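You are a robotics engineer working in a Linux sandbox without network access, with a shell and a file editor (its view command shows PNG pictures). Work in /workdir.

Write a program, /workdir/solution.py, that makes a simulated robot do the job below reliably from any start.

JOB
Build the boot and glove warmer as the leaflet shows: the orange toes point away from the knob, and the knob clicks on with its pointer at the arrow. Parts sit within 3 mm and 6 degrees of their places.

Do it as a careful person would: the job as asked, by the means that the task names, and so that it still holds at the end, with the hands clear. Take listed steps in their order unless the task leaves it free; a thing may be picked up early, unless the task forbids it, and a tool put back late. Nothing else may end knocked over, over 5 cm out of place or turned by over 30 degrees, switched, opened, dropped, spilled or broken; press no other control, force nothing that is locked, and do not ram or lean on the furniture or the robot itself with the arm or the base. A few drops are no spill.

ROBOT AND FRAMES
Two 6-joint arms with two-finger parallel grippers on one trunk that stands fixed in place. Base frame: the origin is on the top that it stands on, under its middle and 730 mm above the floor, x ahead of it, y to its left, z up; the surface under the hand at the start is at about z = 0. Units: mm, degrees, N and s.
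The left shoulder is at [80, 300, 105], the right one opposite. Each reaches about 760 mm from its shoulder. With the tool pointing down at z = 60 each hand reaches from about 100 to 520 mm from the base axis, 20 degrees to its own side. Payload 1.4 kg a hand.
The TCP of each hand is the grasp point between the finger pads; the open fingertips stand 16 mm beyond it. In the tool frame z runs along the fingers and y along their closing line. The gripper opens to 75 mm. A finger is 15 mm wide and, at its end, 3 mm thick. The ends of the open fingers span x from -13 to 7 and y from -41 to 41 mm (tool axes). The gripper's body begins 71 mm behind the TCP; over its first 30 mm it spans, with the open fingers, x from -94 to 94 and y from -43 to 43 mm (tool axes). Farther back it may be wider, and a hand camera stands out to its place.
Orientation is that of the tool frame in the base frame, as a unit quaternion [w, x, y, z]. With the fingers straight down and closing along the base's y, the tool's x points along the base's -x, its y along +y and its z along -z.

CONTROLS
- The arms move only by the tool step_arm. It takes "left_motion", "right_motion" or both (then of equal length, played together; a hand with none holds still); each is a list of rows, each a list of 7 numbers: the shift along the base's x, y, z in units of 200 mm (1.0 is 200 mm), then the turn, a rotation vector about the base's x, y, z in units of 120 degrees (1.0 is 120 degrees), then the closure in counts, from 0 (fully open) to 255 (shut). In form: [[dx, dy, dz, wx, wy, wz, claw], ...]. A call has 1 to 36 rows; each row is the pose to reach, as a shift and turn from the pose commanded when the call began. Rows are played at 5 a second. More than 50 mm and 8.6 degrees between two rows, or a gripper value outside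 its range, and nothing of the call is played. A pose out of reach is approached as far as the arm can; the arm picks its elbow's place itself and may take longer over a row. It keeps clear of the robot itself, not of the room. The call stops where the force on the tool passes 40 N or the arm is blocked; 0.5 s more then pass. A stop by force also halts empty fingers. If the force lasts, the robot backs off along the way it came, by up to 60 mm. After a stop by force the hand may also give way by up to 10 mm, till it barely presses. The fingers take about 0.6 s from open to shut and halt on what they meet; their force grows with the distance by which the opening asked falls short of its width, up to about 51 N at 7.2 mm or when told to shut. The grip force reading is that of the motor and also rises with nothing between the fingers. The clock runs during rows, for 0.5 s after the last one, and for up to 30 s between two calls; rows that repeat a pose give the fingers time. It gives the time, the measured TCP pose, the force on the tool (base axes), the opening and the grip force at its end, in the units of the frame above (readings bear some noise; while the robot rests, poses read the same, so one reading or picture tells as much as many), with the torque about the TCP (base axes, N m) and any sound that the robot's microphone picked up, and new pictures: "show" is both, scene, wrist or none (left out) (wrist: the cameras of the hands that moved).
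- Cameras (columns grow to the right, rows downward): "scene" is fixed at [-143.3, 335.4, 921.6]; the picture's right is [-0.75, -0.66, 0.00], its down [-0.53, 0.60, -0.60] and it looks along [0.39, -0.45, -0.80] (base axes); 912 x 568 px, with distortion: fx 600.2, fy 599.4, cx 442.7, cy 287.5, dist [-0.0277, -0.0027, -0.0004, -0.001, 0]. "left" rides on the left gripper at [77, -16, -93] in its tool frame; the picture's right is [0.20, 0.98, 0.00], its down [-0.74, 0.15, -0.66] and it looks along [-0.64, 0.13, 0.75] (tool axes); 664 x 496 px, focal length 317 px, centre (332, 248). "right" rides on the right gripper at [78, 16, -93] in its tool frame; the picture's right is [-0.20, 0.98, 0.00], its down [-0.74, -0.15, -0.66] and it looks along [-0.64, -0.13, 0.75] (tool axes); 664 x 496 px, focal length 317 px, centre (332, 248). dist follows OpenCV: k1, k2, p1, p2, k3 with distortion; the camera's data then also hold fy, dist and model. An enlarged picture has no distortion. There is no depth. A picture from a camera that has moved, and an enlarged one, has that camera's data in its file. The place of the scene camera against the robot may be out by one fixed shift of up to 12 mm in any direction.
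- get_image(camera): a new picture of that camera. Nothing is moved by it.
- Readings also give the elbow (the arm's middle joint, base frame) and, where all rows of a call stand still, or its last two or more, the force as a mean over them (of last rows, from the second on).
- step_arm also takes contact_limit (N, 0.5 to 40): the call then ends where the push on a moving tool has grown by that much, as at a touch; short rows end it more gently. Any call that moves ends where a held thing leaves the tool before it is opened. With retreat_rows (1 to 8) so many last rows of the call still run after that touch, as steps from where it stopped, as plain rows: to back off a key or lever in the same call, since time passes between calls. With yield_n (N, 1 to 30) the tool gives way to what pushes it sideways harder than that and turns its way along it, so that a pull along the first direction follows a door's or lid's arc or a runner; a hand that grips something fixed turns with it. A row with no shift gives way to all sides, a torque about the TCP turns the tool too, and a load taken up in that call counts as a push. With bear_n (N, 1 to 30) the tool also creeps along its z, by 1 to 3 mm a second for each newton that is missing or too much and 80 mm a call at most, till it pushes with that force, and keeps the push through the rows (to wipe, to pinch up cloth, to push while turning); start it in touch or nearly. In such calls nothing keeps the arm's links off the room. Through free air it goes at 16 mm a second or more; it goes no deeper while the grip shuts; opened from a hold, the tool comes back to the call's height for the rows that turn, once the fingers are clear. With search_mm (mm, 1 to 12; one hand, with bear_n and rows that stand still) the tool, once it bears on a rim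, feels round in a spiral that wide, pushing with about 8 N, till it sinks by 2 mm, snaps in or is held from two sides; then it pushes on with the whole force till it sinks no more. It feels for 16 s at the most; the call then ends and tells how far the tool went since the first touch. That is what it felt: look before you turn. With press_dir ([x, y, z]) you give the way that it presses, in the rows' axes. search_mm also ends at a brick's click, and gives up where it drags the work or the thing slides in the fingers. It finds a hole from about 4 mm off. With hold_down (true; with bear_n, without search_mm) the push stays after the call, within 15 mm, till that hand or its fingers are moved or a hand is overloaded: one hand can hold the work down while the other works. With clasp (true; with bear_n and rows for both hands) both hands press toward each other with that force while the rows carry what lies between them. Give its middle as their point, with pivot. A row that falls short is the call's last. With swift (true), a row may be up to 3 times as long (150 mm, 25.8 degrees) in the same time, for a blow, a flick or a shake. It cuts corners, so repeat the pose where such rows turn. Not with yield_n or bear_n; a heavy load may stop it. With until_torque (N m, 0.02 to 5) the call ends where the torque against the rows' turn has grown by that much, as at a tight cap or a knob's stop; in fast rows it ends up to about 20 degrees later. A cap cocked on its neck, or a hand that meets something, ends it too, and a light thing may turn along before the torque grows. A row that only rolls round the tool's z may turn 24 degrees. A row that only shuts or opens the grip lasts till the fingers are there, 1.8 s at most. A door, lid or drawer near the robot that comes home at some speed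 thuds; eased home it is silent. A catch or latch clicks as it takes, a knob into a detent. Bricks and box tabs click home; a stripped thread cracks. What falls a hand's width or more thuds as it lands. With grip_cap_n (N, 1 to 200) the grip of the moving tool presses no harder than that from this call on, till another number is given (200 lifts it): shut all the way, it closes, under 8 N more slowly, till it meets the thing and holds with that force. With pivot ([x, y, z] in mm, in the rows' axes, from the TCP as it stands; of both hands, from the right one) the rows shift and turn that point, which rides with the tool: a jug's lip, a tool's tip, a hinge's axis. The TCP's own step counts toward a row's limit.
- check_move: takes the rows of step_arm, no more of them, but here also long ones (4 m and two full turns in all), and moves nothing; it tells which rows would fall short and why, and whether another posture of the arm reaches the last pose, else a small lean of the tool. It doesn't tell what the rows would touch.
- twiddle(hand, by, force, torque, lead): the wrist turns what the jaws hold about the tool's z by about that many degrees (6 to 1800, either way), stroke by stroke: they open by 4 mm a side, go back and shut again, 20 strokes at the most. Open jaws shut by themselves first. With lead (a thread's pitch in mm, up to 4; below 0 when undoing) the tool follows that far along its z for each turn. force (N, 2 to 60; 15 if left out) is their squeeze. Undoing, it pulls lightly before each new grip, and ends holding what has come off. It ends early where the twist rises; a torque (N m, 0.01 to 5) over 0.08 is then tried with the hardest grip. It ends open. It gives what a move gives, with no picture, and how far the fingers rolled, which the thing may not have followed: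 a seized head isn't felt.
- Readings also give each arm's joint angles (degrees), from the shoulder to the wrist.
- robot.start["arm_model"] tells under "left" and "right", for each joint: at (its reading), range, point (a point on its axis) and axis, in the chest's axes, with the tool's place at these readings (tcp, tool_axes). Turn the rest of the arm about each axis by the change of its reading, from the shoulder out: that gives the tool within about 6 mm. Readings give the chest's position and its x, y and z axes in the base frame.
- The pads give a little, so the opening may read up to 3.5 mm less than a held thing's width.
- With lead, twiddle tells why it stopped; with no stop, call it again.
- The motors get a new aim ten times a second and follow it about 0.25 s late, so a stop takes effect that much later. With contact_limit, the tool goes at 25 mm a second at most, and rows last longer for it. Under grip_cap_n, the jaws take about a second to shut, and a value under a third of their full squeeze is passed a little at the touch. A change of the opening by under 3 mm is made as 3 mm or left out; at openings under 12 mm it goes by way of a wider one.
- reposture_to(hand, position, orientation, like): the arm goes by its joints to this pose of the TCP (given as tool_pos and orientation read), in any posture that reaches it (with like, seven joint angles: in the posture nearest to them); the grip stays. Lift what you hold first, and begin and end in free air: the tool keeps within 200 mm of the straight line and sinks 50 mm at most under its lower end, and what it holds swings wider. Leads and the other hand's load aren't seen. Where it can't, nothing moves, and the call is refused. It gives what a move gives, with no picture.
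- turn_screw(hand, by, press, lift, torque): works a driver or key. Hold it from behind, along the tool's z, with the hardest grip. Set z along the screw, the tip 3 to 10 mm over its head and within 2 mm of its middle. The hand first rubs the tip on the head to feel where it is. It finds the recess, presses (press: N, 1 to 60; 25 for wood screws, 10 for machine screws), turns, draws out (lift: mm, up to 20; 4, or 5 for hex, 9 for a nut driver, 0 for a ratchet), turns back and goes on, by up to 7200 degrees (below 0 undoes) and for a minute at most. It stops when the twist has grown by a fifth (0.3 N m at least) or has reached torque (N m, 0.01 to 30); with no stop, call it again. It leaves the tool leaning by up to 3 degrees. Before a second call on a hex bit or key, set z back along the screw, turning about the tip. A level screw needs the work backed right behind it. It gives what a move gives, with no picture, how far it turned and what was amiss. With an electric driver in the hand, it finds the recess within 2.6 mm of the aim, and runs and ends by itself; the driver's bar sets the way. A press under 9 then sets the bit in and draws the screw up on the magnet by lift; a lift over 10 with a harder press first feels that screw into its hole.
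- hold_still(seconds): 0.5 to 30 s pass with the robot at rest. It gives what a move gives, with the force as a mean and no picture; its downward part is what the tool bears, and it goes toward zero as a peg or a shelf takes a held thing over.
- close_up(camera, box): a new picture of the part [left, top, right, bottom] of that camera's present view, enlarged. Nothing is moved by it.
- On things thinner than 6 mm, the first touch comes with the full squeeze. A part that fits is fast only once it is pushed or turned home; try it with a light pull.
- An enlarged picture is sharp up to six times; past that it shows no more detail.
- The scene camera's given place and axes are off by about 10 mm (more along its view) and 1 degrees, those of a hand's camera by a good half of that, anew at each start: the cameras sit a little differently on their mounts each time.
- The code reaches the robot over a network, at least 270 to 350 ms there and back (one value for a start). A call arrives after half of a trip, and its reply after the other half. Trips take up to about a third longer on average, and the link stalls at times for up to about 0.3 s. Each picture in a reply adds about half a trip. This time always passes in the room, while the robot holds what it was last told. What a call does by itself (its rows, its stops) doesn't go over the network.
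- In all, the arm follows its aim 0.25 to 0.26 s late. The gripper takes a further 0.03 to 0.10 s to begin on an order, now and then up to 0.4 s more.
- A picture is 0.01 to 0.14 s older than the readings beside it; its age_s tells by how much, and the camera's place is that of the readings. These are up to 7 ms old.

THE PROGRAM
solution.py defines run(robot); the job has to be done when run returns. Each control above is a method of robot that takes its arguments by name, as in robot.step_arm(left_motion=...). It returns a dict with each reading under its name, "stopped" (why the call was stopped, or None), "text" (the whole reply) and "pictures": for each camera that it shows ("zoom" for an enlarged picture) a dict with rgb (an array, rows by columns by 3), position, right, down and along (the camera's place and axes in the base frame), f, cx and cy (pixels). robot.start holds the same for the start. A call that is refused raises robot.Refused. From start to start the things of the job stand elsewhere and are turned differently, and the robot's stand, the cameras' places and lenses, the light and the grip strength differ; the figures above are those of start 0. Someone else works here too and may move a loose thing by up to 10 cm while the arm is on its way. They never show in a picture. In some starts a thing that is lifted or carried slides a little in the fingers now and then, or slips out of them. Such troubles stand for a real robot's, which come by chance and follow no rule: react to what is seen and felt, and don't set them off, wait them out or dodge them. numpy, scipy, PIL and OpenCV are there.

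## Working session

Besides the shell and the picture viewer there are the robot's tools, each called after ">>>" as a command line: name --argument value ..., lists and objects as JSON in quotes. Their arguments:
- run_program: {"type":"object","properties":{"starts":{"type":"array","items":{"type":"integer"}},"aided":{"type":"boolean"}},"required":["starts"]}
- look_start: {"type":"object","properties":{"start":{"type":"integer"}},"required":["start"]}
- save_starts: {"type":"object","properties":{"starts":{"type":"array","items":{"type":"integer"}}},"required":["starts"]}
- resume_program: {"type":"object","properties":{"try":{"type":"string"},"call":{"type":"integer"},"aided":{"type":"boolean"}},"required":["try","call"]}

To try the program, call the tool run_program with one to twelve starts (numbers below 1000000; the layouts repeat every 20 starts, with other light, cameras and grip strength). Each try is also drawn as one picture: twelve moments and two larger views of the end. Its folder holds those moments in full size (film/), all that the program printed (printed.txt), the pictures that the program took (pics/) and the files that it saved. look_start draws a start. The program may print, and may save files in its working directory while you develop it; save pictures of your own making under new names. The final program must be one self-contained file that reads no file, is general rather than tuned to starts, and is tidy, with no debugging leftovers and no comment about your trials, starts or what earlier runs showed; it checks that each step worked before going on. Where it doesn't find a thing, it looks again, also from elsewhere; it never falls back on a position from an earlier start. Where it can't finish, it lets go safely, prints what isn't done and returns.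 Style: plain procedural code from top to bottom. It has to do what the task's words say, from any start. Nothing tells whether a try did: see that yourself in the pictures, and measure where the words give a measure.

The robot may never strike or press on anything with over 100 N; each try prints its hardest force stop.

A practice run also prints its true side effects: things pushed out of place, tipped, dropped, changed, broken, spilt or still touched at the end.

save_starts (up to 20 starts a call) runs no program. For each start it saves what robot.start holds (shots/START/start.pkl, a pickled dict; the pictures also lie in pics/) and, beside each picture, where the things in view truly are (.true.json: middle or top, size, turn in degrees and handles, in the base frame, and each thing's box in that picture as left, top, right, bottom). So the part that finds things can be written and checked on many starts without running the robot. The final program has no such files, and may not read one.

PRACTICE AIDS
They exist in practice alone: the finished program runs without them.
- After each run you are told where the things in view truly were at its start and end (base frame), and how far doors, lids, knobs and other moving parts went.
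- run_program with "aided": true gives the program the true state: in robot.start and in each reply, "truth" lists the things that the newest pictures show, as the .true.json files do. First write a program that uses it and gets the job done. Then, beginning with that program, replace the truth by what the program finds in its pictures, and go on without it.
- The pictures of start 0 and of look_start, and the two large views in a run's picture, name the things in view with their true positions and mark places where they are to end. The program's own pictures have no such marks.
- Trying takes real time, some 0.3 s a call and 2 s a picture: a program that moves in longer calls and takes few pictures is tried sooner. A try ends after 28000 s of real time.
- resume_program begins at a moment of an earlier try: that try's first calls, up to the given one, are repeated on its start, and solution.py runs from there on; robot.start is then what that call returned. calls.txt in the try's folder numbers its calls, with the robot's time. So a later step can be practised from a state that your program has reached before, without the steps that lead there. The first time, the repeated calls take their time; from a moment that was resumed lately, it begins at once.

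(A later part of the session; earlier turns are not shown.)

```bash
cd /workdir && cat src/c_vision.py
```

```text
# ---------------------------------------------------------------- fitting shapes to pictures
# A body is a pair of a shape and its pose. Edges are rows of a point, a direction and a sign
# (0 for an outline, which may be lighter or darker than what lies behind it).

def make_view(picture, reply, hand):
    """A hand camera's picture with the readings that go with it."""
    image = cv2.GaussianBlur(picture['rgb'].astype(np.float32), (0, 0), 0.7)
    return SimpleNamespace(image=image, f=picture['f'], centre=np.array([picture['cx'], picture['cy']]) - 0.5,
                           size=np.array(image.shape[1::-1]), slopes={}, hand=hand, q=read_joints(reply, hand),
                           other_q=read_joints(reply, OTHER[hand]), opening=reply[hand + '_grip_width'])


def project(view, points):
    return points[..., :2] / np.maximum(points[..., 2:], 5) * view.f + view.centre


def in_picture(view, pixels, border=4):
    return np.all((pixels > border) & (pixels < view.size - 1 - border), axis=-1)


def sample(image, pixels):
    pixels = np.clip(pixels, -9, 9999).astype(np.float32)
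    return cv2.remap(image, pixels[..., 0], pixels[..., 1], cv2.INTER_LINEAR, borderMode=cv2.BORDER_REPLICATE)


def blocked(part, eye, points, margin):
    """Which points the convex piece, grown by the margin, hides from the eye."""
    rays = points - eye
    nearest = np.clip(rays @ (part.centre - eye) / np.sum(rays * rays, axis=1), 0, 1)
    near = np.linalg.norm(eye + nearest[:, None] * rays - part.centre, axis=1) < part.radius + margin + 1
    hidden = np.zeros(len(points), bool)
    if near.any():
        rate = rays[near] @ FACETS.T
        rate[rate == 0] = 1e-9
        meet = (part.reach + margin - FACETS @ eye) / rate
        enter, leave = np.where(rate < 0, meet, 0).max(1), np.where(rate > 0, meet, 9).min(1)
        hidden[near] = (enter < leave) & (enter < 1)
    return hidden


def hidden_by(bodies, eye, points, margin, spare=None):
    hidden = np.zeros(len(points), bool)
    for number, (form, T) in enumerate(bodies):
        back = inverse(T)
        local_eye, local = apply(back, eye), apply(back, points)
        for index, part in enumerate(form.pieces):
            if (number, index) != spare:
                hidden |= blocked(part, local_eye, local, margin)
    return hidden


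def outline(part, eye, step):
    """Edges along the outline of a convex piece, about `step` radians apart as the eye sees them."""
    ahead = -FACETS[np.argmax(FACETS @ eye - part.reach)]
    across = np.cross(ahead, (0.36, 0.48, 0.8))
    across /= np.linalg.norm(across)
    rays = part.points - eye
    flat = np.c_[rays @ across, rays @ np.cross(ahead, across)] / np.maximum(rays @ ahead, 1e-3)[:, None]
    corners = part.points[cv2.convexHull((flat * 100).astype(np.float32), clockwise=True, returnPoints=False)[:, 0]]
    sides = np.roll(corners, -1, 0) - corners
    middles = corners + sides / 2 - eye
    spans = np.linalg.norm(np.cross(sides, middles), axis=1) / np.sum(middles * middles, axis=1)
    ends = np.cumsum(spans)
    places = np.arange(step / 2, ends[-1], step)
    k = np.searchsorted(ends, places)
    points = corners[k] + sides[k] * (1 - (ends[k] - places) / spans[k])[:, None]
    return np.c_[points, sides[k] / np.linalg.norm(sides[k], axis=1)[:, None], np.zeros(len(k))]


def visible_edges(view, T, bodies, screens):
    """Edges of the bodies that the view shows. T takes their common frame to the camera's, where the screens lie."""
    eye = inverse(T)[:3, 3]
    groups = []
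    for number, (form, place) in enumerate(bodies):
        local_eye = apply(inverse(place), eye)
        step = np.clip(2.5 / np.linalg.norm(local_eye), 2.5 / view.f, 8 / view.f)
        sight = local_eye - form.marks[:, :3]
        facing = np.sum(sight * form.marks[:, 6:9], axis=1) > 0.3 * np.linalg.norm(sight, axis=1)
        lists = [(None, form.marks[facing][:, [0, 1, 2, 3, 4, 5, 9]])]
        lists += [((number, index), outline(part, local_eye, step)) for index, part in enumerate(form.pieces)]
        for own, edges in lists:
            edges = np.c_[apply(place, edges[:, :3]), edges[:, 3:6] @ place[:3, :3].T, edges[:, 6]]
            seen = apply(T, edges[:, :3])
            edges = edges[(seen[:, 2] > 20) & in_picture(view, project(view, seen))]
            if len(edges) and own and not form.pieces[own[1]].distinct:
                beyond = eye + (edges[:, :3] - eye) * 2
                siblings = hidden_by([(form, place)], eye, beyond, 0.3, (0, own[1]))
                edges = edges[~siblings & ~hidden_by(bodies, eye, edges[:, :3], 0.3, own)]
            elif len(edges):
                others = bodies[:number] + bodies[number + 1:]
                edges = edges[~hidden_by(others, eye, edges[:, :3], 1.0)]
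                edges = edges[~hidden_by([(form, place)], eye, edges[:, :3], -1.0, own and (0, own[1]))]
            groups.append(edges)
    edges = np.vstack(groups)
    return edges[~hidden_by(screens, np.zeros(3), apply(T, edges[:, :3]), 2.0)] if len(edges) else edges


def edges_in_view(view, T, edges):
    """Points in the camera's frame, their pixels and the outward normals there."""
    points = apply(T, edges[:, :3])
    pixels = project(view, points)
    along = project(view, points + 0.1 * edges[:, 3:6] @ T[:3, :3].T) - pixels
    return points, pixels, np.c_[-along[:, 1], along[:, 0]] / (np.linalg.norm(along, axis=1)[:, None] + 1e-9)


def edge_jacobian(view, T, edges, points, normals):
    """Pixels that each edge moves outward for a unit of each twist component."""
    pull = np.c_[normals, -np.sum(normals * points[:, :2], axis=1) / points[:, 2]] * view.f / points[:, 2:]
    pull = pull @ T[:3, :3]
    return np.c_[pull, np.radians(np.cross(edges[:, :3], pull))]


def find_edges(view, pixels, normals, signs, reach):
    """Offset along each normal of the likeliest step in the picture, and whether there is one."""
    offsets = np.arange(-reach - 1, reach + 1.01, 0.5)
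    line = pixels[:, None] + offsets[:, None] * normals[:, None]
    aside = normals[:, None, ::-1] * (0.8, -0.8)
    profile = (sample(view.image, line + aside) + sample(view.image, line - aside)) / 2
    change = profile[:, 2:] - profile[:, :-2]
    strength = np.where(signs[:, None] == 0, np.sqrt(np.mean(change ** 2, axis=2)), change.mean(2) * signs[:, None])
    offsets = offsets[2:-2]
    before, here, after = strength[:, :-2], strength[:, 1:-1], strength[:, 2:]
    peaks = (here >= before) & (here > after) & (here > 1.2 + 0.012 * profile[:, 2:-2].mean(2))
    best = np.argmax(np.where(peaks, here * np.exp(-(offsets / reach) ** 2), -1), axis=1)
    pick = np.arange(len(best)), best
    bend = np.minimum(before[pick] - 2 * here[pick] + after[pick], -1e-6)
    return offsets[best] + np.clip(0.25 * (before[pick] - after[pick]) / bend, -0.3, 0.3), peaks[pick]


def slope_field(view, blur):
    """Saturated gradients of brightness and of hue."""
    if blur not in view.slopes:
        logs = np.log(view.image + 12)
        layers = []
        for layer in (logs.mean(2), logs[..., 0] - logs[..., 2]):
            layer = cv2.GaussianBlur(layer, (0, 0), blur)
            slope = np.dstack([cv2.Sobel(layer, -1, 1, 0), cv2.Sobel(layer, -1, 0, 1)]) * blur
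            layers.append(slope / (np.linalg.norm(slope, axis=2, keepdims=True) + 0.45))
        view.slopes[blur] = np.dstack(layers)
    return view.slopes[blur]


def rough_fit(view, T, edges, spread):
    """Twist, within the covariance `spread`, that lays the edges best on steps in the picture."""
    edges = edges[::1 + len(edges) // 180]
    points, pixels, normals = edges_in_view(view, T, edges)
    J = edge_jacobian(view, T, edges, points, normals)
    root = np.linalg.cholesky(spread + 1e-9 * np.eye(6))
    random = np.random.default_rng(0)
    mean, scatter = np.zeros(6), 1.3 * np.eye(6)
    for _ in range(7):
        wobble = np.sqrt(np.mean(np.sum((J @ root @ scatter) ** 2, axis=1)))
        if wobble < 0.8:
            break
        draws = mean + random.normal(size=(700, 6)) @ scatter.T
        twists = draws @ root.T
        turns = Rotation.from_rotvec(twists[:, 3:], degrees=True).as_matrix()
        moved = apply(T, edges[:, :3] @ turns.transpose(0, 2, 1) + twists[:, None, :3])
        slope = sample(slope_field(view, 4 if wobble > 12 else 2 if wobble > 4 else 1), project(view, moved))
        light, hue = np.sum(slope[..., :2] * normals, axis=2), np.sum(slope[..., 2:] * normals, axis=2)
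        score = np.where(edges[:, 6] == 0, np.maximum(abs(light), abs(hue)), light * edges[:, 6]).mean(1)
        best = draws[np.argsort(0.004 * np.sum(draws ** 2, axis=1) - score)[:20]]
        mean = (best[:3].mean(0) + best.mean(0)) / 2
        scatter = np.linalg.cholesky(0.9 * (best - mean).T @ (best - mean) / len(best) + 0.08 * scatter @ scatter.T)
    return root @ mean


def fit_pose(view, guess, spread, edges_at):
    """Refine a pose in the camera's frame, given the covariance of its twist and a function that lists its edges.

    The result has the pose, the share of the edges that were found and the picture's information about the twist.
    """
    result = SimpleNamespace(pose=guess, share=0.0, count=0)
    edges = edges_at(guess)
    if len(edges) < 12:
        return result
    stiffness = np.linalg.inv(spread + 1e-9 * np.eye(6))
    T = guess @ from_twist(rough_fit(view, guess, edges, spread))
    for number, reach in enumerate((5, 4, 3, 3, 2, 2, 2)):
        if number in (0, 3):
            edges = edges_at(T)
            if len(edges) < 12:
                return result
        points, pixels, normals = edges_in_view(view, T, edges)
        offsets, found = find_edges(view, pixels, normals, edges[:, 6], reach)
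        J = edge_jacobian(view, T, edges, points, normals)
        noise = (0.8 ** 2 + (0.3 * view.f / points[:, 2]) ** 2) * max(1, len(edges) / 150)
        tolerance = np.hypot(0.35 * reach, 0.2 * view.f / points[:, 2])
        astray, step = to_twist(inverse(guess) @ T), np.zeros(6)
        for _ in range(5):
            weights = found / noise / (1 + ((offsets - J @ step) / tolerance / 1.5) ** 2) ** 2
            information, pull = J.T @ (J * weights[:, None]), J.T @ (weights * offsets)
            step = np.linalg.solve(information + stiffness, pull - stiffness @ astray)
        T = T @ from_twist(step)
    good = found & (abs(offsets - J @ step) < 1.2 * tolerance)
    return SimpleNamespace(pose=T, share=good.mean(), count=good.sum(), edges=edges, good=good,
                           information=information, pull=pull - information @ step,
                           spread=np.linalg.inv(information + stiffness))


# ---------------------------------------------------------------- keeping track of things
# A thing has a kind, a slot in the state, a stance (its pose at the origin with heading 0) and a
# list of the bodies that are attached to it. It is unsure until it is seen from near or from two sides.

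def extras_of(job, kind, stance):
    in_rest = stance is STANCES['filter'][0] and not any(thing.kind == 'rest' for thing in job.things)
    return [(SHAPES['rest'], inverse(stance))] if in_rest else []


def headless(kind, stance):
    """Whether a thing that rests like this has the same outline at any heading."""
    return SHAPES[kind].round and abs(stance[2, 2]) > 0.9


def add_thing(job, kind, x, y, turn, stance, doubt):
    size = len(job.state)
    job.state = np.r_[job.state, x, y, turn]
    job.spread = block_diag(job.spread, np.diag(np.square([*doubt[:2], 0.1 if headless(kind, stance) else doubt[2]])))
    return SimpleNamespace(kind=kind, slot=slice(size, size + 3), stance=stance, extras=extras_of(job, kind, stance),
                           unsure=True, eye=None, failures=0)


def placed(T, bodies):
    return [(form, T @ place) for form, place in bodies]


def own_bodies(thing):
    return [(SHAPES[thing.kind], np.eye(4))] + thing.extras


def table_bodies(job, but=None, doubtful=True):
    return [body for thing in job.things if thing is not but and (doubtful or not thing.unsure)
            for body in placed(thing_pose(job.state, thing), own_bodies(thing))]


def robot_bodies(job, view):
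    """The robot's own bodies that may stand in the view."""
    other = OTHER[view.hand]
    return [(hand_shape(view.opening), true_tool(job.state, view.hand, view.q)), (STAND, np.eye(4)),
            (arm_shape(true_links(job.state, view.hand, view.q), False), np.eye(4)),
            (arm_shape(true_links(job.state, other, view.other_q), True), np.eye(4))]


def held_bodies(job, view):
    if job.held is None:
        return []
    q = view.q if job.held.hand == view.hand else view.other_q
    return [(SHAPES[job.held.kind], true_tool(job.state, job.held.hand, q) @ job.held.pose)]


def view_camera(job, view):
    return true_camera(job.state, view.hand, view.q)


def measure(job, view, model, used, edges_at, doubt=None):
    """Fit what the model places in the camera's frame, within the state's uncertainty or the given doubt.

    The model takes the state followed by the play in the joints, and depends on the used entries.
    """
    start = np.r_[job.state, np.zeros(6)]
    A = sensitivity(model, start, used)
    spread = A @ block_diag(job.spread, np.diag(JOINT_PLAY ** 2)) @ A.T + np.diag([0.1] * 3 + [0.02] * 3)
    fit = fit_pose(view, model(start), spread if doubt is None else np.diag(np.square(doubt)), edges_at)
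    fit.model, fit.used = model, used
    return fit


def absorb(job, view, fit):
    """Correct the state by a fit, unless the two contradict each other."""
    size = len(job.state)
    start = state = np.r_[job.state, np.zeros(6)]
    stiffness = np.linalg.inv(block_diag(job.spread, np.diag(JOINT_PLAY ** 2)))
    for _ in range(2):
        A = sensitivity(fit.model, state, fit.used)
        miss = to_twist(inverse(fit.pose) @ fit.model(state))
        total = stiffness + A.T @ fit.information @ A
        state = state + np.linalg.solve(total, A.T @ (fit.pull - fit.information @ miss) - stiffness @ (state - start))
    miss = to_twist(inverse(fit.pose) @ fit.model(state))
    if (state - start) @ stiffness @ (state - start) + miss @ fit.information @ miss > 50:
        return False
    job.state, job.spread = state[:size], np.linalg.inv(total)[:size, :size]
    view.q = view.q + state[size:]
    return True


def calibrate_on_fingers(job, view):
    edges = finger_edges(view.opening)
    fit = measure(job, view, lambda state: inverse(true_mount(state, view.hand)),
                  np.r_[ARM_STATE[view.hand]][24:], lambda T: edges)
    return fit.share > 0.85 and absorb(job, view, fit)


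def measure_thing(job, view, thing, doubt=None):
    def model(state):
        return inverse(true_camera(state, view.hand, view.q + state[..., -6:])) @ thing_pose(state, thing)

    others = robot_bodies(job, view) + table_bodies(job, thing) + held_bodies(job, view)
    screens = placed(inverse(view_camera(job, view)), others)
    return measure(job, view, model, np.r_[ARM_STATE[view.hand], thing.slot, -6:0],
                   lambda T: visible_edges(view, T, own_bodies(thing), screens), doubt)


def pointer_angle(view, T):
    """Direction of the red pointer on a knob that has the pose T in the camera's frame, or None."""
    angles, radii = np.arange(0, 360, 2), np.arange(4, 12.5, 0.5)
    points = apply(T @ rot_z(angles), np.c_[radii, 0 * radii, 18 + 0 * radii])
    redness = shades(sample(view.image, project(view, points)))[..., 1].mean(1)
    redness -= np.median(redness)
    if redness.max() < 0.1:
        return None
    peak = angles[redness.argmax()]
    offsets = (angles - peak + 180) % 360 - 180
    return peak + np.average(offsets, weights=np.maximum(redness - redness.max() / 3, 0) * (abs(offsets) < 45))


def measure_held(job, view):
    """Find the part between the fingers, where it may have slid along the pads or swung between them."""
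    held, mount = job.held, true_mount(job.state, view.hand)
    screens = [(hand_shape(view.opening), inverse(mount))] + placed(inverse(view_camera(job, view)), table_bodies(job))
    fits = []
    for looseness in (1, 3, 6):
        slip = to_twist(held.pose @ inverse(held.unslipped)) * (1, 0, 1, 0, 1, 0)
        A = sensitivity(lambda twist: from_twist(twist) @ held.unslipped, slip, np.arange(6))
        spread = A @ np.diag(np.square([2 * looseness, 0.4, 2 * looseness, 0.7, 3 * looseness, 0.7])) @ A.T
        fits.append(fit_pose(view, inverse(mount) @ from_twist(slip) @ held.unslipped, spread,
                             lambda T: visible_edges(view, T, [(SHAPES[held.kind], np.eye(4))], screens)))
        if fits[-1].share > 0.8:
            break
    fit = fits[np.argmax([fit.share - 0.05 * number for number, fit in enumerate(fits)])]
    held.seen = fit.share > 0.5
    if held.seen:
        held.pose = mount @ fit.pose
        if held.kind == 'knob':
            turn = rot_z(pointer_angle(view, fit.pose) or 0)
            held.pose, held.unslipped = held.pose @ turn, held.unslipped @ turn


def measure_seated(job, view, kind, seat):
    """Pose of a fitted part against its seat on the base, or None if the view doesn't show it there."""
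    back, base = inverse(view_camera(job, view)), thing_pose(job.state, job.base)
    others = [body for body in table_bodies(job) if gap(body[1], base @ seat)[0] > 1]
    screens = placed(back, robot_bodies(job, view) + others)
    fit = fit_pose(view, back @ base @ seat, np.diag(np.square([0.6, 0.6, 3, 1.5, 1.5, 3])),
                   lambda T: visible_edges(view, T, [(SHAPES[kind], np.eye(4))], screens))
    if fit.share < 0.5:
        return None
    turn = pointer_angle(view, fit.pose) if kind == 'knob' else None
    return inverse(back @ base @ seat) @ fit.pose @ rot_z(turn or 0)
```

```bash
cd /workdir && cat src/d_detect.py
```

```text
# ---------------------------------------------------------------- finding things by colour
# Maps are seen from above: rows run along x and columns along y.

CELL, MAP_CORNER, MAP_CELLS = 3.0, np.array([-180.0, -930.0]), (310, 620)
MAP_POINTS = np.dstack([*np.meshgrid(*(MAP_CORNER[k] + CELL * np.arange(MAP_CELLS[k]) for k in (0, 1)), indexing='ij'),
                        np.zeros(MAP_CELLS)])
# Colours relative to the table's, from shade to highlight, as logarithms: brightness, red / green, green / blue.
PALETTE = {'table': [(-0.9, 0.08, 0.09), (-0.45, 0.05, 0.06), (-0.1, 0.01, 0.02), (0.15, -0.01, -0.03), (0.3, -0.03, -0.06)],
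           'pale': [(-0.75, -0.05, -0.13), (-0.15, -0.05, -0.15), (0.45, -0.07, -0.2)],
           'black': [(-2.9, -0.04, -0.12), (-1.6, -0.03, -0.13), (-0.95, -0.06, -0.18)],
           'blue': [(-1.4, -0.22, -0.34), (-0.9, -0.24, -0.38), (-0.4, -0.23, -0.37), (-0.15, -0.2, -0.3)],
           'orange': [(-1.6, 0.74, 0.4), (-0.75, 0.72, 0.46), (-0.45, 0.57, 0.39), (-0.15, 0.42, 0.31), (0.1, 0.3, 0.18)],
           'yellow': [(-1.2, 0.24, 0.75), (-0.45, 0.15, 0.82), (-0.15, 0.06, 0.76), (0.2, 0.01, 0.5)],
           'brown': [(-1.8, 0.28, 0.25), (-0.45, 0.26, 0.19)],
           'red': [(-1.6, 1.2, -0.25), (-0.7, 1.1, -0.25), (-0.3, 0.8, -0.2), (0, 0.45, -0.17)],
           'navy': [(-2.2, -0.4, -0.6), (-0.7, -0.5, -0.7)]}
NEEDED = {'base': 1, 'filter': 1, 'knob': 1, 'short tube': 4, 'glove nozzle': 2, 'long tube': 2, 'boot nozzle': 2}
NEAR = 330


def from_above(view, camera, image, height):
    """The picture as it falls on a level plane, with zeros where the view doesn't reach."""
    points = apply(inverse(camera), MAP_POINTS + (0, 0, height))
    pixels = project(view, points)
    return sample(image, pixels) * (in_picture(view, pixels, 1) & (points[..., 2] > 20)).reshape(
        MAP_CELLS + (1,) * (image.ndim - 2))


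def shades(rgb):
    """Brightness and two hues, all as logarithms."""
    logs = np.log(rgb + 14)
    return np.stack([logs.mean(-1) / 2, logs[..., 0] - logs[..., 1], logs[..., 1] - logs[..., 2]], axis=-1)


def table_colour(job, views):
    """The commonest light, warm colour in front of the robot, as it would be without overexposure."""
    pixels = []
    for view in views:
        camera = view_camera(job, view)
        image = view.image * (silhouette(view, placed(inverse(camera), robot_bodies(job, view))) == 0)[..., None]
        pixels.append(from_above(view, camera, image, 0)[60:190:2, 110:510:2].reshape(-1, 3))
    pixels = np.vstack(pixels)
    hues = shades(pixels)[:, 1:]
    pixels = pixels[(pixels.mean(1) > 60) & (abs(hues[:, 0] - 0.1) < 0.2) & (abs(hues[:, 1] - 0.25) < 0.2)]
    if len(pixels) < 500:
        raise Failure('the table is not to be seen')
    red, green, blue = np.log(pixels + 4).T
    yellowness = np.median((green - blue)[green <= max(np.log(254), np.percentile(green, 30))])
    alike = abs(green - blue - yellowness - 0.02) < 0.06
    redness = np.median((red - green)[alike & (red <= max(np.log(254), np.percentile(red[alike], 3)))])
    return np.exp(np.median(blue[alike]) + np.array([yellowness + redness, yellowness, 0])) - 4


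def colour_chart(table):
    """For a grid of 64 x 64 x 64 colours, how well each one suits each line of the palette."""
    grid = shades(np.stack(np.meshgrid(*[np.arange(2, 256, 4, dtype=np.float32)] * 3, indexing='ij'), axis=-1))
    distances = []
    for line in map(np.array, PALETTE.values()):
        light = np.arange(line[0, 0], line[-1, 0] + 0.01, 0.08)
        red, green = np.interp(light, line[:, 0], line[:, 1]), np.interp(light, line[:, 0], line[:, 2])
        logs = light[:, None] + np.c_[2 * red + green, green - red, -red - 2 * green] / 3
        samples = shades(np.clip((table + 4) * np.exp(logs) - 4, 0, 255)).astype(np.float32)
        distances.append(np.min([np.linalg.norm(grid - colour, axis=-1) for colour in samples], axis=0))
    weights = np.exp(-np.array(distances) / 0.035)
    return dict(zip(PALETTE, weights / (weights.sum(0) + np.exp(-0.28 / 0.035))))


def colour_masks(view, chart):
    red, green, blue = np.moveaxis(np.clip(view.image / 4, 0, 63).astype(int), -1, 0)
    return {colour: suits[red, green, blue].astype(np.float32) for colour, suits in chart.items()}


def fill(canvas, pixels):
    corners = cv2.convexHull((np.clip(pixels, -5000, 5000) * 16).astype(np.int32))
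    cv2.fillConvexPoly(canvas, corners, 1, cv2.LINE_8, 4)


def silhouette(view, bodies):
    """Mask of the pixels covered by bodies that are given in the camera's frame."""
    canvas = np.zeros(view.image.shape[:2], np.uint8)
    for form, T in bodies:
        for part in form.pieces:
            points = apply(T, part.points)
            if points[:, 2].max() > 20:
                fill(canvas, project(view, points[points[:, 2] > -20]))
    return canvas


def evidence_for(job, view, colours):
    """1 where the view shows these colours unexplained, -1 where it shows table, 0 where it can't tell."""
    bodies = robot_bodies(job, view) + held_bodies(job, view) + table_bodies(job, doubtful=False)
    alike = [body for body in bodies if set(body[0].colours) & set(colours)]
    explained = cv2.dilate(silhouette(view, placed(inverse(view_camera(job, view)), alike)), np.ones((5, 5)))
    return sum(view.masks[colour] for colour in colours) * (explained == 0) - view.masks['table']


def match_shadow(evidence, height, eye, points, play):
    """Slide the outline of some clouds of points over a map of evidence. Returns the best score and the shift to it."""
    cells = [((eye + (cloud - eye) * ((eye[2] - height) / (eye[2] - cloud[:, 2:])))[:, :2] - MAP_CORNER) / CELL
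             for cloud in points]
    low, high = np.vstack(cells).min(0).astype(int) - 5, np.vstack(cells).max(0).astype(int) + 6
    if np.any(low < play) or np.any(high + play > MAP_CELLS):
        return 0, np.zeros(2)
    inside = np.zeros(high - low, np.float32)
    for cloud in cells:
        fill(inside, (cloud - low)[:, ::-1])
    ring = cv2.dilate(inside, np.ones((7, 7))) - inside
    inside = cv2.erode(inside, np.ones((2, 2)))
    window = evidence[low[0] - play:high[0] + play, low[1] - play:high[1] + play]
    filled = cv2.matchTemplate(np.maximum(window, window / 2), inside / inside.sum(), cv2.TM_CCORR)
    around = cv2.matchTemplate(window, ring / ring.sum(), cv2.TM_CCORR)
    scores = np.maximum(filled, 0) ** 0.7 * np.maximum(-around, 0) ** 0.3
    return scores.max(), (np.array(np.unravel_index(scores.argmax(), scores.shape)) - play) * CELL


def candidates(job, view, kind):
    """Places where the colours suggest a thing of this kind, as (score, kind, stance, middle, heading)."""
    form, camera, found = SHAPES[kind], view_camera(job, view), []
    evidence, eye = evidence_for(job, view, form.colours), camera[:3, 3]
    size, play = (40, 20) if kind == 'base' else (7, 8)
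    least = {'base': 0.35, 'filter': 0.35, 'knob': 0.25}.get(kind, 0.5)
    for stance in STANCES[kind][:None if job.base else 1]:
        middle = apply(stance, form.middle)
        if eye[2] < 2 * middle[2] + 50:
            continue
        clouds = [apply(shift(*-middle[:2], 0) @ stance @ T, part.points[::1 + len(part.points) // 200])
                  for body, T in [(form, np.eye(4))] + extras_of(job, kind, stance) for part in body.pieces]
        above = from_above(view, camera, evidence, middle[2])
        density = cv2.GaussianBlur(cv2.blur(np.maximum(above, 0), (size, size)), (0, 0), 1.5)
        density *= np.sqrt(np.maximum(cv2.blur(np.maximum(-above, 0), (size + 30, size + 30)) - 0.1, 0))
        density *= np.linalg.norm(MAP_POINTS[..., :2] - eye[:2], axis=2) < min(520, 2 * (eye[2] - middle[2]))
        density *= (MAP_POINTS[..., 0] > -90) & (MAP_POINTS[..., 0] < 620)
        for _ in range(40):
            row, column = np.unravel_index(density.argmax(), MAP_CELLS)
            if density[row, column] < 0.18:
                break
            cv2.circle(density, (int(column), int(row)), play + 2, 0, -1)
            trials = []
            for turn in [0] if headless(kind, stance) else range(0, 360, 15):
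                T = shift(*MAP_POINTS[row, column]) @ rot_z(turn)
                score, move = match_shadow(above, middle[2], eye, [apply(T, cloud) for cloud in clouds], play)
                trials.append((score, turn, *(T[:2, 3] + move)))
            _, turn, x, y = max(trials)
            T = shift(x, y, 0) @ rot_z(turn)
            score, move = match_shadow(above, middle[2], eye, [apply(T, cloud) for cloud in clouds], play)
            if score > least:
                found.append((score, kind, stance, (x, y) + move, turn))
    return found


def missing(job, kind):
    """How many things of this kind are yet to be found."""
    known = sum(thing.kind == kind and not thing.unsure for thing in job.things)
    return NEEDED[kind] - known - job.done.count(kind) - (job.held is not None and job.held.kind == kind)


def confirm(job, view, rivals):
    """Of rival candidates for one place, enter as a thing the one whose edges are best seen in the picture."""
    state, spread, things = job.state, job.spread, job.things
    job.things = [thing for thing in things if not thing.unsure]
    trials = []
    for score, kind, stance, middle, turn in rivals:
        for turn in (turn,) if headless(kind, stance) else (turn, turn + 180):
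            x, y = middle - apply(rot_z(turn) @ stance, SHAPES[kind].middle)[:2]
            thing = add_thing(job, kind, x, y, turn, stance, (40, 40, 20))
            fit = measure_thing(job, view, thing, (8, 8, 8, 2, 2, 6) if stance[2, 2] > 0.9 else (8, 8, 8, 5, 5, 5))
            if fit.share > 0.65 and fit.count > {'base': 150, 'knob': 16}.get(kind, 25):
                if stance is not STANCES['knob'][0] or pointer_angle(view, fit.pose) is not None:
                    trials.append((fit.share + 0.3 * score, fit, thing, job.state, job.spread))
            job.state, job.spread = state, spread
    job.things = things
    for _, fit, thing, job.state, job.spread in sorted(trials, key=lambda trial: -trial[0])[:2]:
        if absorb(job, view, fit):
            break
    else:
        job.state, job.spread = state, spread
        return
    thing.eye = view_camera(job, view)[:3, 3]
    thing.unsure = np.linalg.norm(fit.pose[:3, 3]) > NEAR
    for old in things:
        if old.kind == thing.kind and old.unsure and (old is job.base or apart(job, old, thing) < 45):
            old.slot, old.stance, old.eye, old.unsure = thing.slot, thing.stance, thing.eye, thing.unsure
            old.extras = old.extras if old is job.base else thing.extras
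            return
    job.things.append(thing)


def middle_of(job, thing):
    return apply(thing_pose(job.state, thing), SHAPES[thing.kind].middle)


def apart(job, thing, other):
    return np.linalg.norm((middle_of(job, thing) - middle_of(job, other))[:2])


def detect(job, view, seen):
    """Look for the things that are still missing; kinds of like colour compete for each place."""
    wanted = {colour for kind in NEEDED if missing(job, kind) > 0 for colour in SHAPES[kind].colours}
    found = [option for kind in NEEDED if wanted & set(SHAPES[kind].colours) for option in candidates(job, view, kind)]
    known = [thing for thing in job.things if thing not in seen]
    found.sort(key=lambda option: -option[0])
    while found:
        score, kind, _, middle, _ = found[0]
        alike = [option[1] == kind and option[0] > 0.75 * score and np.linalg.norm(option[3] - middle) < 25 for option in found]
        taken = [middle_of(job, thing)[:2] for thing in job.things if not thing.unsure or thing not in known]
        if missing(job, kind) > 0 and all(np.linalg.norm(middle - other) > 33 for other in taken):
            confirm(job, view, [option for option, rival in zip(found, alike) if rival][:8])
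        found = [option for option, rival in zip(found, alike) if not rival]


def track(job, view, thing):
    """Measure a known thing again. Returns whether it was seen in its place."""
    camera = view_camera(job, view)
    form, T = SHAPES[thing.kind], inverse(camera) @ thing_pose(job.state, thing)
    own = silhouette(view, [(form, T)]) > 0
    if own.sum() < 150 or np.linalg.norm(T[:3, 3]) > 620:
        return False
    fit = measure_thing(job, view, thing)
    others = robot_bodies(job, view) + table_bodies(job, thing) + held_bodies(job, view)
    others += placed(thing_pose(job.state, thing), thing.extras)
    clear = own & (silhouette(view, placed(inverse(camera), others)) == 0)
    if clear.sum() < 100:
        return False
    coloured = sum(view.masks[colour][clear].mean() for colour in form.colours)
    if fit.share > 0.6 and fit.count > 16 and coloured > 0.35 and absorb(job, view, fit):
        if np.linalg.norm(T[:3, 3]) < NEAR or thing.eye is None or np.linalg.norm(camera[:3, 3] - thing.eye) > 60:
            thing.unsure = False
        if thing.kind == 'knob' and thing.stance[2, 2] > 0.9:
            job.state[thing.slot][2] += pointer_angle(view, fit.pose) or 0
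        return True
    corners = project(view, apply(T, form.pieces[0].points))
    if clear.sum() > 0.5 * own.sum() and in_picture(view, corners).mean() > 0.7 and coloured < 0.5:
        thing.unsure = True
        if view.masks['table'][clear].mean() > 0.7 and thing is not job.base:
            forget(job, thing)
    return False


def forget(job, thing):
    job.lost = middle_of(job, thing)[:2]
    job.things.remove(thing)


def map_table(job, view):
    """Note where the view shows bare table."""
    camera = view_camera(job, view)
    bare = cv2.erode((view.masks['table'] > 0.25).astype(np.float32), np.ones((3, 3)))
    bare *= silhouette(view, placed(inverse(camera), robot_bodies(job, view)[:1])) == 0
    steep = np.linalg.norm(MAP_POINTS[..., :2] - camera[:2, 3], axis=2) < 2 * camera[2, 3]
    view.bare = steep & (cv2.blur(from_above(view, camera, bare, 0), (3, 3)) > 0.95)
    job.bare |= view.bare


def study(job, view):
    """Take in all that a view shows of the table. Returns the things that were seen."""
    view.masks = colour_masks(view, job.charts[view.hand])
    job.spread = job.spread + np.diag(([0.04 ** 2] * 6 + [0] * 24) * 2 + [0.1 ** 2] * (len(job.state) - 60))
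    seen = [thing for thing in sorted(job.things, key=lambda thing: thing.kind != 'base')
            if thing.kind in NEEDED and track(job, view, thing)]
    detect(job, view, seen)
    for number, thing in list(enumerate(job.things))[::-1]:
        twin = any(other.kind == thing.kind and apart(job, thing, other) < 25 for other in job.things[:number])
        if twin or thing.unsure and missing(job, thing.kind) <= 0:
            job.things.remove(thing)
    map_table(job, view)
    return seen
```

```bash
cd /workdir && cat src/e_motion.py
```

```text
# ---------------------------------------------------------------- keeping clear
# The moving arm is covered by balls (x, y, z, radius); all but the fingers' include a safety margin.

FINGER_BALLS = [(1.5, 1.5, 10.5, 5.5), (1, 3, 0, 7), (-11, 2, -1, 6), (-1, 6, -18, 10), (-22, 4, -17, 9),
                (-3, 10, -40, 14), (-25, 9, -40, 14), (-46, 8, -42, 13)]
BODY_BALLS = [(x, y, -80, 20) for x in (-2, -40, -78) for y in (-42, 0, 42)] + [(-44, 0, z, 42) for z in (-115, -150)]
ARM_BALLS = [(1, (0, 0, z), 46) for z in (110, 160, 210, 264)] + [(2, (x, 0, 55), 44) for x in (20, 75, 130, 185)] + [
    (3, (0, 0, 0), 48), (4, (0, 0, 0), 48)]
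POSTS = shape([rod((60, y, 0), (60, y, 75), 62) for y in (300, -300)])
FOREIGN_HEIGHTS = (125, 200, 280)
PARKED = np.array([-95.0, 0, 80, 64, 90, 0])


def hand_balls(hand, opening):
    camera = [(77, 16 * SIDE[hand], -93, 24), (45, 10 * SIDE[hand], -102, 15)]
    fingers = [(x, s * (opening / 2 + y), z, r) for x, y, z, r in FINGER_BALLS for s in (1, -1)]
    return np.array(fingers + camera + BODY_BALLS)


def held_balls(held):
    """Balls that cover the part in the hand, in the tool's frame."""
    form = SHAPES[held.kind]
    radius = (form.high - form.low).min() / 2
    spans = [np.linspace(low + radius, high - radius, 1 + int((high - low - 2 * radius) / radius + 0.9))
             for low, high in zip(form.low, form.high)]
    centres = np.stack(np.meshgrid(*spans), axis=-1).reshape(-1, 3)
    return np.c_[apply(held.pose, centres), np.full(len(centres), 1.3 * radius)]


def holds_part(job, hand):
    return job.held is not None and job.held.hand == hand


def moving_balls(job, hand):
    balls = hand_balls(hand, job.opening[hand])
    return np.vstack([balls, held_balls(job.held)]) if holds_part(job, hand) else balls


def footprints(bodies, margin):
    """Map of the cells under these bodies, or within so many cells of them."""
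    covered = np.zeros(MAP_CELLS, np.uint8)
    for form, T in bodies:
        for part in form.pieces:
            fill(covered, (apply(T, part.points)[:, 1::-1] - MAP_CORNER[::-1]) / CELL)
    return cv2.dilate(covered, cv2.getStructuringElement(cv2.MORPH_ELLIPSE, (2 * margin + 1,) * 2))


def foreign_map(job):
    """Cells taken by wide things that are no part of the job: where no table was seen and no part stands."""
    unknown = ~job.bare & (MAP_POINTS[..., 0] > 170) & (footprints(table_bodies(job, doubtful=False), 8) == 0)
    unknown = cv2.morphologyEx(unknown.astype(np.uint8), cv2.MORPH_CLOSE, np.ones((5, 5)))
    return cv2.morphologyEx(unknown, cv2.MORPH_OPEN, np.ones((25, 25))) > 0


def surroundings(job, hand, but=None, parked=False):
    """What this arm has to keep clear of. Foreign things are taken to be the taller the farther off they are."""
    bodies = table_bodies(job, but) + [(STAND, np.eye(4)), (POSTS, np.eye(4))]
    bodies += placed(thing_pose(job.state, but), but.extras) if but else []
    other_arm = true_links(job.state, OTHER[hand], PARKED if parked else job.q[OTHER[hand]])
    bodies.append((arm_shape(other_arm, True), np.eye(4)))
    foreign = foreign_map(job)
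    free = [~foreign | (MAP_POINTS[..., 0] < start) for start in (0, 485, 530)]
    fields = [CELL * np.minimum(cv2.distanceTransform(cells.astype(np.uint8), cv2.DIST_L2, 5), 999) for cells in free]
    return SimpleNamespace(bodies=bodies, fields=fields)


def room_around(scene, points, table=True):
    """Distance from each point to the nearest obstacle, correct up to some 100 mm."""
    cells = np.clip(np.round((points[:, :2] - MAP_CORNER) / CELL).astype(int), 0, np.array(MAP_CELLS) - 1)
    room = points[:, 2].copy() if table else np.full(len(points), 999.0)
    for field, height in zip(scene.fields, FOREIGN_HEIGHTS):
        room = np.minimum(room, np.hypot(field[cells[:, 0], cells[:, 1]], np.maximum(points[:, 2] - height, 0)))
    tree = cKDTree(points, balanced_tree=False, compact_nodes=False)
    for form, T in scene.bodies:
        for part in form.pieces:
            near = np.array(tree.query_ball_point(apply(T, part.centre), part.radius + 90), int)
            near = near[np.linalg.norm(points[near] - apply(T, part.centre), axis=1) - part.radius < room[near]]
            beyond = apply(inverse(T), points[near]).astype(np.float32) @ FACETS.T.astype(np.float32)
            room[near] = np.minimum(room[near], (beyond - part.reach.astype(np.float32)).max(1, initial=-99))
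    return room


def clearances(job, hand, q, balls, scene):
    """Gap to the nearest obstacle for each row of joint readings and each ball of the hand and the arm."""
    links = true_links(job.state, hand, q)
    centres = apply(links[-1], balls[:, :3])
    along = np.clip(np.einsum('nbk,nk->nb', centres - links[1][:, None, :3, 3], links[1][:, :3, 2]), 0, UPPER_ARM)
    axis = links[1][:, None, :3, 3] + along[..., None] * links[1][:, None, :3, 2]
    to_upper_arm = np.linalg.norm(centres - axis, axis=2) - 44
    centres = np.concatenate([centres] + [apply(links[link], [centre]) for link, centre, _ in ARM_BALLS], axis=1)
    room = room_around(scene, centres.reshape(-1, 3)).reshape(centres.shape[:2])
    room[:, :len(balls)] = np.minimum(room[:, :len(balls)], to_upper_arm)
    return room - np.r_[balls[:, 3], [radius for _, _, radius in ARM_BALLS]]


def refused(job, hand, q):
    """Whether these joint readings are close to some that the arm has failed to reach."""
    return np.any(np.abs(q[..., None, :] - job.refused[hand]).max(-1) < 10, axis=-1)


def refuse(job, hand, q):
    job.refused[hand] = np.vstack([job.refused[hand], q])
    raise Trouble(f'the {hand} arm was held up on its way')


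def stop_costs(job, hand, stops, balls, scene, margin):
    """Cost of each series of tool poses, given along the first axis; infinite where one can't be taken."""
    q = joints_for(job.state, hand, stops)
    room = np.where(refused(job, hand, q), -99, joint_room(q)).min(0)
    costs = np.full(room.shape, np.inf)
    fine = room > margin
    if fine.any():
        gaps = clearances(job, hand, q[:, fine].reshape(-1, 6), balls, scene).reshape(len(stops), fine.sum(), -1).min(0)
        twisted = np.abs(q[0][fine][:, 4:] - (90, 0)) @ (0.012, 0.005)
        costs[fine] = np.where(gaps.min(1) > margin - 3, 3 * np.exp(-gaps / 7).sum(1) + 4 * np.exp(-room[fine] / 5) + twisted, np.inf)
    return costs


def raised_joints(job, hand, q, rise):
    """The same hand position higher up, with the fingers leaning outward as far as that takes."""
    T = true_tool(job.state, hand, q)
    outward = rot_z(SIDE[hand] * q[0])
    leaning = outward @ rot_y(-np.arange(0, 70, 5)) @ inverse(outward)
    options = joints_for(job.state, hand, shift(*T[:3, 3] + (0, 0, rise)) @ leaning @ shift(*-T[:3, 3]) @ T)
    return options[joint_room(options) > 2][:1]


def find_route(job, hand, goal):
    """Joint readings from the present ones to the goal, between which the arm can move evenly."""
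    start, scene = job.q[hand], surroundings(job, hand)
    balls = moving_balls(job, hand)
    nodes = [start, goal] + [q for end in (start, goal) for rise in (50, 120, 210) for q in raised_joints(job, hand, end, rise)]
    for share in (0, 0.5, 1):
        turn, *_, roll = start + share * (goal - start)
        nodes.append(np.array([turn, -15, 95, 60, 90, roll]))
    random = np.random.default_rng(0)
    for _ in range(3):
        points = np.array(nodes[:2] + [q for q in nodes[2:] if not refused(job, hand, q)])
        first, second = np.triu_indices(len(points), 1)
        legs = points[first] + np.linspace(0, 1, 26)[:, None, None] * (points[second] - points[first])
        gaps = clearances(job, hand, legs.reshape(-1, 6), balls, scene).reshape(*legs.shape[:2], -1)
        allowed = np.minimum(gaps[[0, -1], 0].min(0) - 2, 4)
        tools = true_tool(job.state, hand, legs)
        lengths = np.sum(np.tensordot((1, 3), gap(tools[1:], tools[:-1]), 1), axis=0)
        graph = np.zeros((len(points), len(points)))
        graph[first, second] = (40 + lengths) * (1 + 25 * np.exp(-gaps.min(2) / 12).mean(0)) * np.all(gaps > allowed, axis=(0, 2))
        previous = dijkstra(graph, False, 1, return_predecessors=True)[1]
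        if previous[0] >= 0:
            route = [0]
            while route[-1] != 1:
                route.append(previous[route[-1]])
            return points[route]
        guesses = points[random.integers(len(points), size=60)] + random.normal(size=(60, 6)) * (15, 15, 15, 20, 20, 30)
        guesses = guesses[joint_room(guesses) > 2]
        nodes += list(guesses[np.argsort(-clearances(job, hand, guesses, balls, scene).min(1))[:8]])
    raise Trouble(f'the {hand} arm has no clear way')


# ---------------------------------------------------------------- moving and looking

def note_reply(job, reply):
    job.reply = reply
    job.q = {hand: read_joints(reply, hand) for hand in SIDE}
    return reply


def play_rows(job, hand, poses, **options):
    """One call that takes the tool's pose reading through these poses."""
    now = tool_pose(hand, job.q[hand])
    shifts = (poses[:, :3, 3] - now[:3, 3]) / 200
    turns = Rotation.from_matrix(poses[:, :3, :3] @ now[:3, :3].T).as_rotvec(degrees=True) / 120
    closure = 255 if job.gripping[hand] else round(255 * (1 - job.opening[hand] / 75))
    rows = np.c_[shifts, turns, np.full(len(poses), closure)].tolist()
    reply = note_reply(job, job.robot.step_arm(**{hand + '_motion': rows}, **options))
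    job.heard += str(reply.get('heard', ''))
    if job.held and reply[job.held.hand + '_grip_width'] < job.held.width - 6:
        kind, job.lost, job.held = job.held.kind, held_pose(job)[:2, 3], None
        raise Trouble(f'the {kind} slipped out of the fingers')
    return reply


def stay(job, hand, rows, **options):
    return play_rows(job, hand, np.array([tool_pose(hand, job.q[hand])] * rows), **options)


def follow(job, hand, route):
    """Move evenly in the joints from each set of readings to the next."""
    job.play[hand] = np.zeros(6)
    for goal in route:
        fine = tool_pose(hand, np.linspace(job.q[hand], goal, 41))
        distance, angle = gap(fine[1:], fine[:-1])
        steps = int(40 * max(distance.max() / 40, angle.max() / 7.5)) + 1
        poses = tool_pose(hand, np.linspace(job.q[hand], goal, steps + 1)[1:])
        for chunk in np.array_split(poses, 1 + (steps - 1) // 22):
            if play_rows(job, hand, chunk)['stopped'] or gap(tool_pose(hand, job.q[hand]), chunk[-1])[0] > 25:
                refuse(job, hand, goal)


def travel(job, hand, goal):
    """Go to these joint readings by a clear way, with the other arm parked."""
    for arm, q in ((OTHER[hand], PARKED), (hand, goal)):
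        if abs(job.q[arm] - q).max() > (8 if arm != hand else 0.3):
            follow(job, arm, find_route(job, arm, q)[1:])


def hand_pose(job, hand):
    return true_tool(job.state, hand, job.q[hand] + job.play[hand])


def held_pose(job):
    return hand_pose(job, job.held.hand) @ job.held.pose


def slide(job, hand, T, step=20, **options):
    """Move the tool in a straight line to the true pose T, by so many mm a row."""
    q = joints_for(job.state, hand, T) - job.play[hand]
    if joint_room(q) < -1.5:
        raise Trouble(f'a pose is out of the {hand} arm\'s reach')
    now = tool_pose(hand, job.q[hand])
    twist = to_twist(inverse(now) @ tool_pose(hand, q))
    steps = min(36, 1 + int(max(np.linalg.norm(twist[:3]) / step, np.linalg.norm(twist[3:]) / 5)))
    return play_rows(job, hand, now @ from_twist(np.linspace(0, 1, steps + 1)[1:, None] * twist), **options)


def reach(job, hand, T, within, step, point=(0, 0, 0)):
    """Slide the tool to the pose T and correct it until this point of it is so near its place."""
    for _ in range(5):
        slide(job, hand, T, step)
        now = hand_pose(job, hand)
        if np.linalg.norm((apply(now, point) - apply(T, point)) * (1, 1, 0.4)) < within and gap(now, T)[1] < 0.5 + within:
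            return
    if gap(now, T)[0] > 5:
        refuse(job, hand, joints_for(job.state, hand, T))


def take_view(job, hand):
    return make_view(stay(job, hand, 1, show='wrist')['pictures'][hand], job.reply, hand)


def look(job, hand):
    """Take a picture with this hand and study it."""
    view = take_view(job, hand)
    if holds_part(job, hand):
        measure_held(job, view)
    view.seen = study(job, view)
    job.play[hand] = view.q - job.q[hand]
    return view




def look_at(job, spot):
    """Look steeply down at a point from close by, with the hand that can do so best."""
    count, options = 1500, []
    turns = rot_z(job.random.uniform(0, 360, count)) @ rot_x(job.random.uniform(-30, 30, count)) @ rot_y(
        job.random.uniform(-10, 50, count)) @ TOOL_DOWN
    sights = np.c_[job.random.uniform((-0.65, -0.45), (0.65, -0.3), (count, 2)), np.ones(count)]
    for hand in SIDE:
        targets = apply(true_mount(job.state, hand), sights * job.random.uniform(200, 270, (count, 1)))
        tools = shift(*(spot - np.einsum('nij,nj->ni', turns[:, :3, :3], targets)).T) @ turns
        rays = apply(tools, MOUNT[hand][:3, 3]) - spot
        slant = np.degrees(np.arccos(rays[:, 2] / np.linalg.norm(rays, axis=1)))
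        costs = stop_costs(job, hand, tools[None], moving_balls(job, hand), surroundings(job, hand, parked=True), 6)
        costs += 0.1 * slant + 0.2 * np.maximum(175 - tools[:, 2, 3], 0)
        if holds_part(job, hand):
            costs += np.where(abs(sights[:, 0]) > 0.5, 3 + 0.2 * np.maximum(215 - tools[:, 2, 3], 0), np.inf)
        options.append((costs.min(), hand, tools[costs.argmin()]))
    cost, hand, tool = min(options, key=lambda option: option[0])
    if cost == np.inf:
        return None
    if not holds_part(job, hand):
        job.opening[hand], job.gripping[hand] = 75, False
    travel(job, hand, joints_for(job.state, hand, tool))
    return look(job, hand)


def find_all(job):
    """Look round until every thing is surely placed: first where one was last known, then where no table was seen."""
    x, y = MAP_POINTS[..., 0], MAP_POINTS[..., 1]
    unsearched = (x > -80) & (x < 540) & (abs(y) < 800) & ~foreign_map(job) & (footprints([(STAND, np.eye(4))], 0) == 0)
    for _ in range(40):
        if not any(missing(job, kind) > 0 for kind in NEEDED):
            job.lost = None
            return
        doubtful = [thing for thing in job.things if thing.unsure and thing.eye is not None]
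        promise = 1 + 30.0 * ~job.bare
        if job.lost is not None:
            promise += 300 * np.exp(-np.hypot(x - job.lost[0], y - job.lost[1]) / 60)
        promise *= unsearched & (footprints(table_bodies(job), 6) == 0)
        best = cv2.GaussianBlur(promise, (0, 0), 8).argmax()
        spot = middle_of(job, doubtful[0]) if doubtful else np.array([x.flat[best], y.flat[best], 25])
        view = look_at(job, spot)
        if doubtful and doubtful[0].unsure and doubtful[0] in job.things:
            if doubtful[0] is job.base:
                job.lost, job.base.eye = spot[:2], None
            else:
                forget(job, doubtful[0])
        elif not doubtful:
            unsearched &= np.hypot(x - spot[0], y - spot[1]) > 45
            unsearched &= ~view.bare if view else True
    raise Failure('not found: ' + ', '.join(kind for kind in NEEDED if missing(job, kind) > 0))
```

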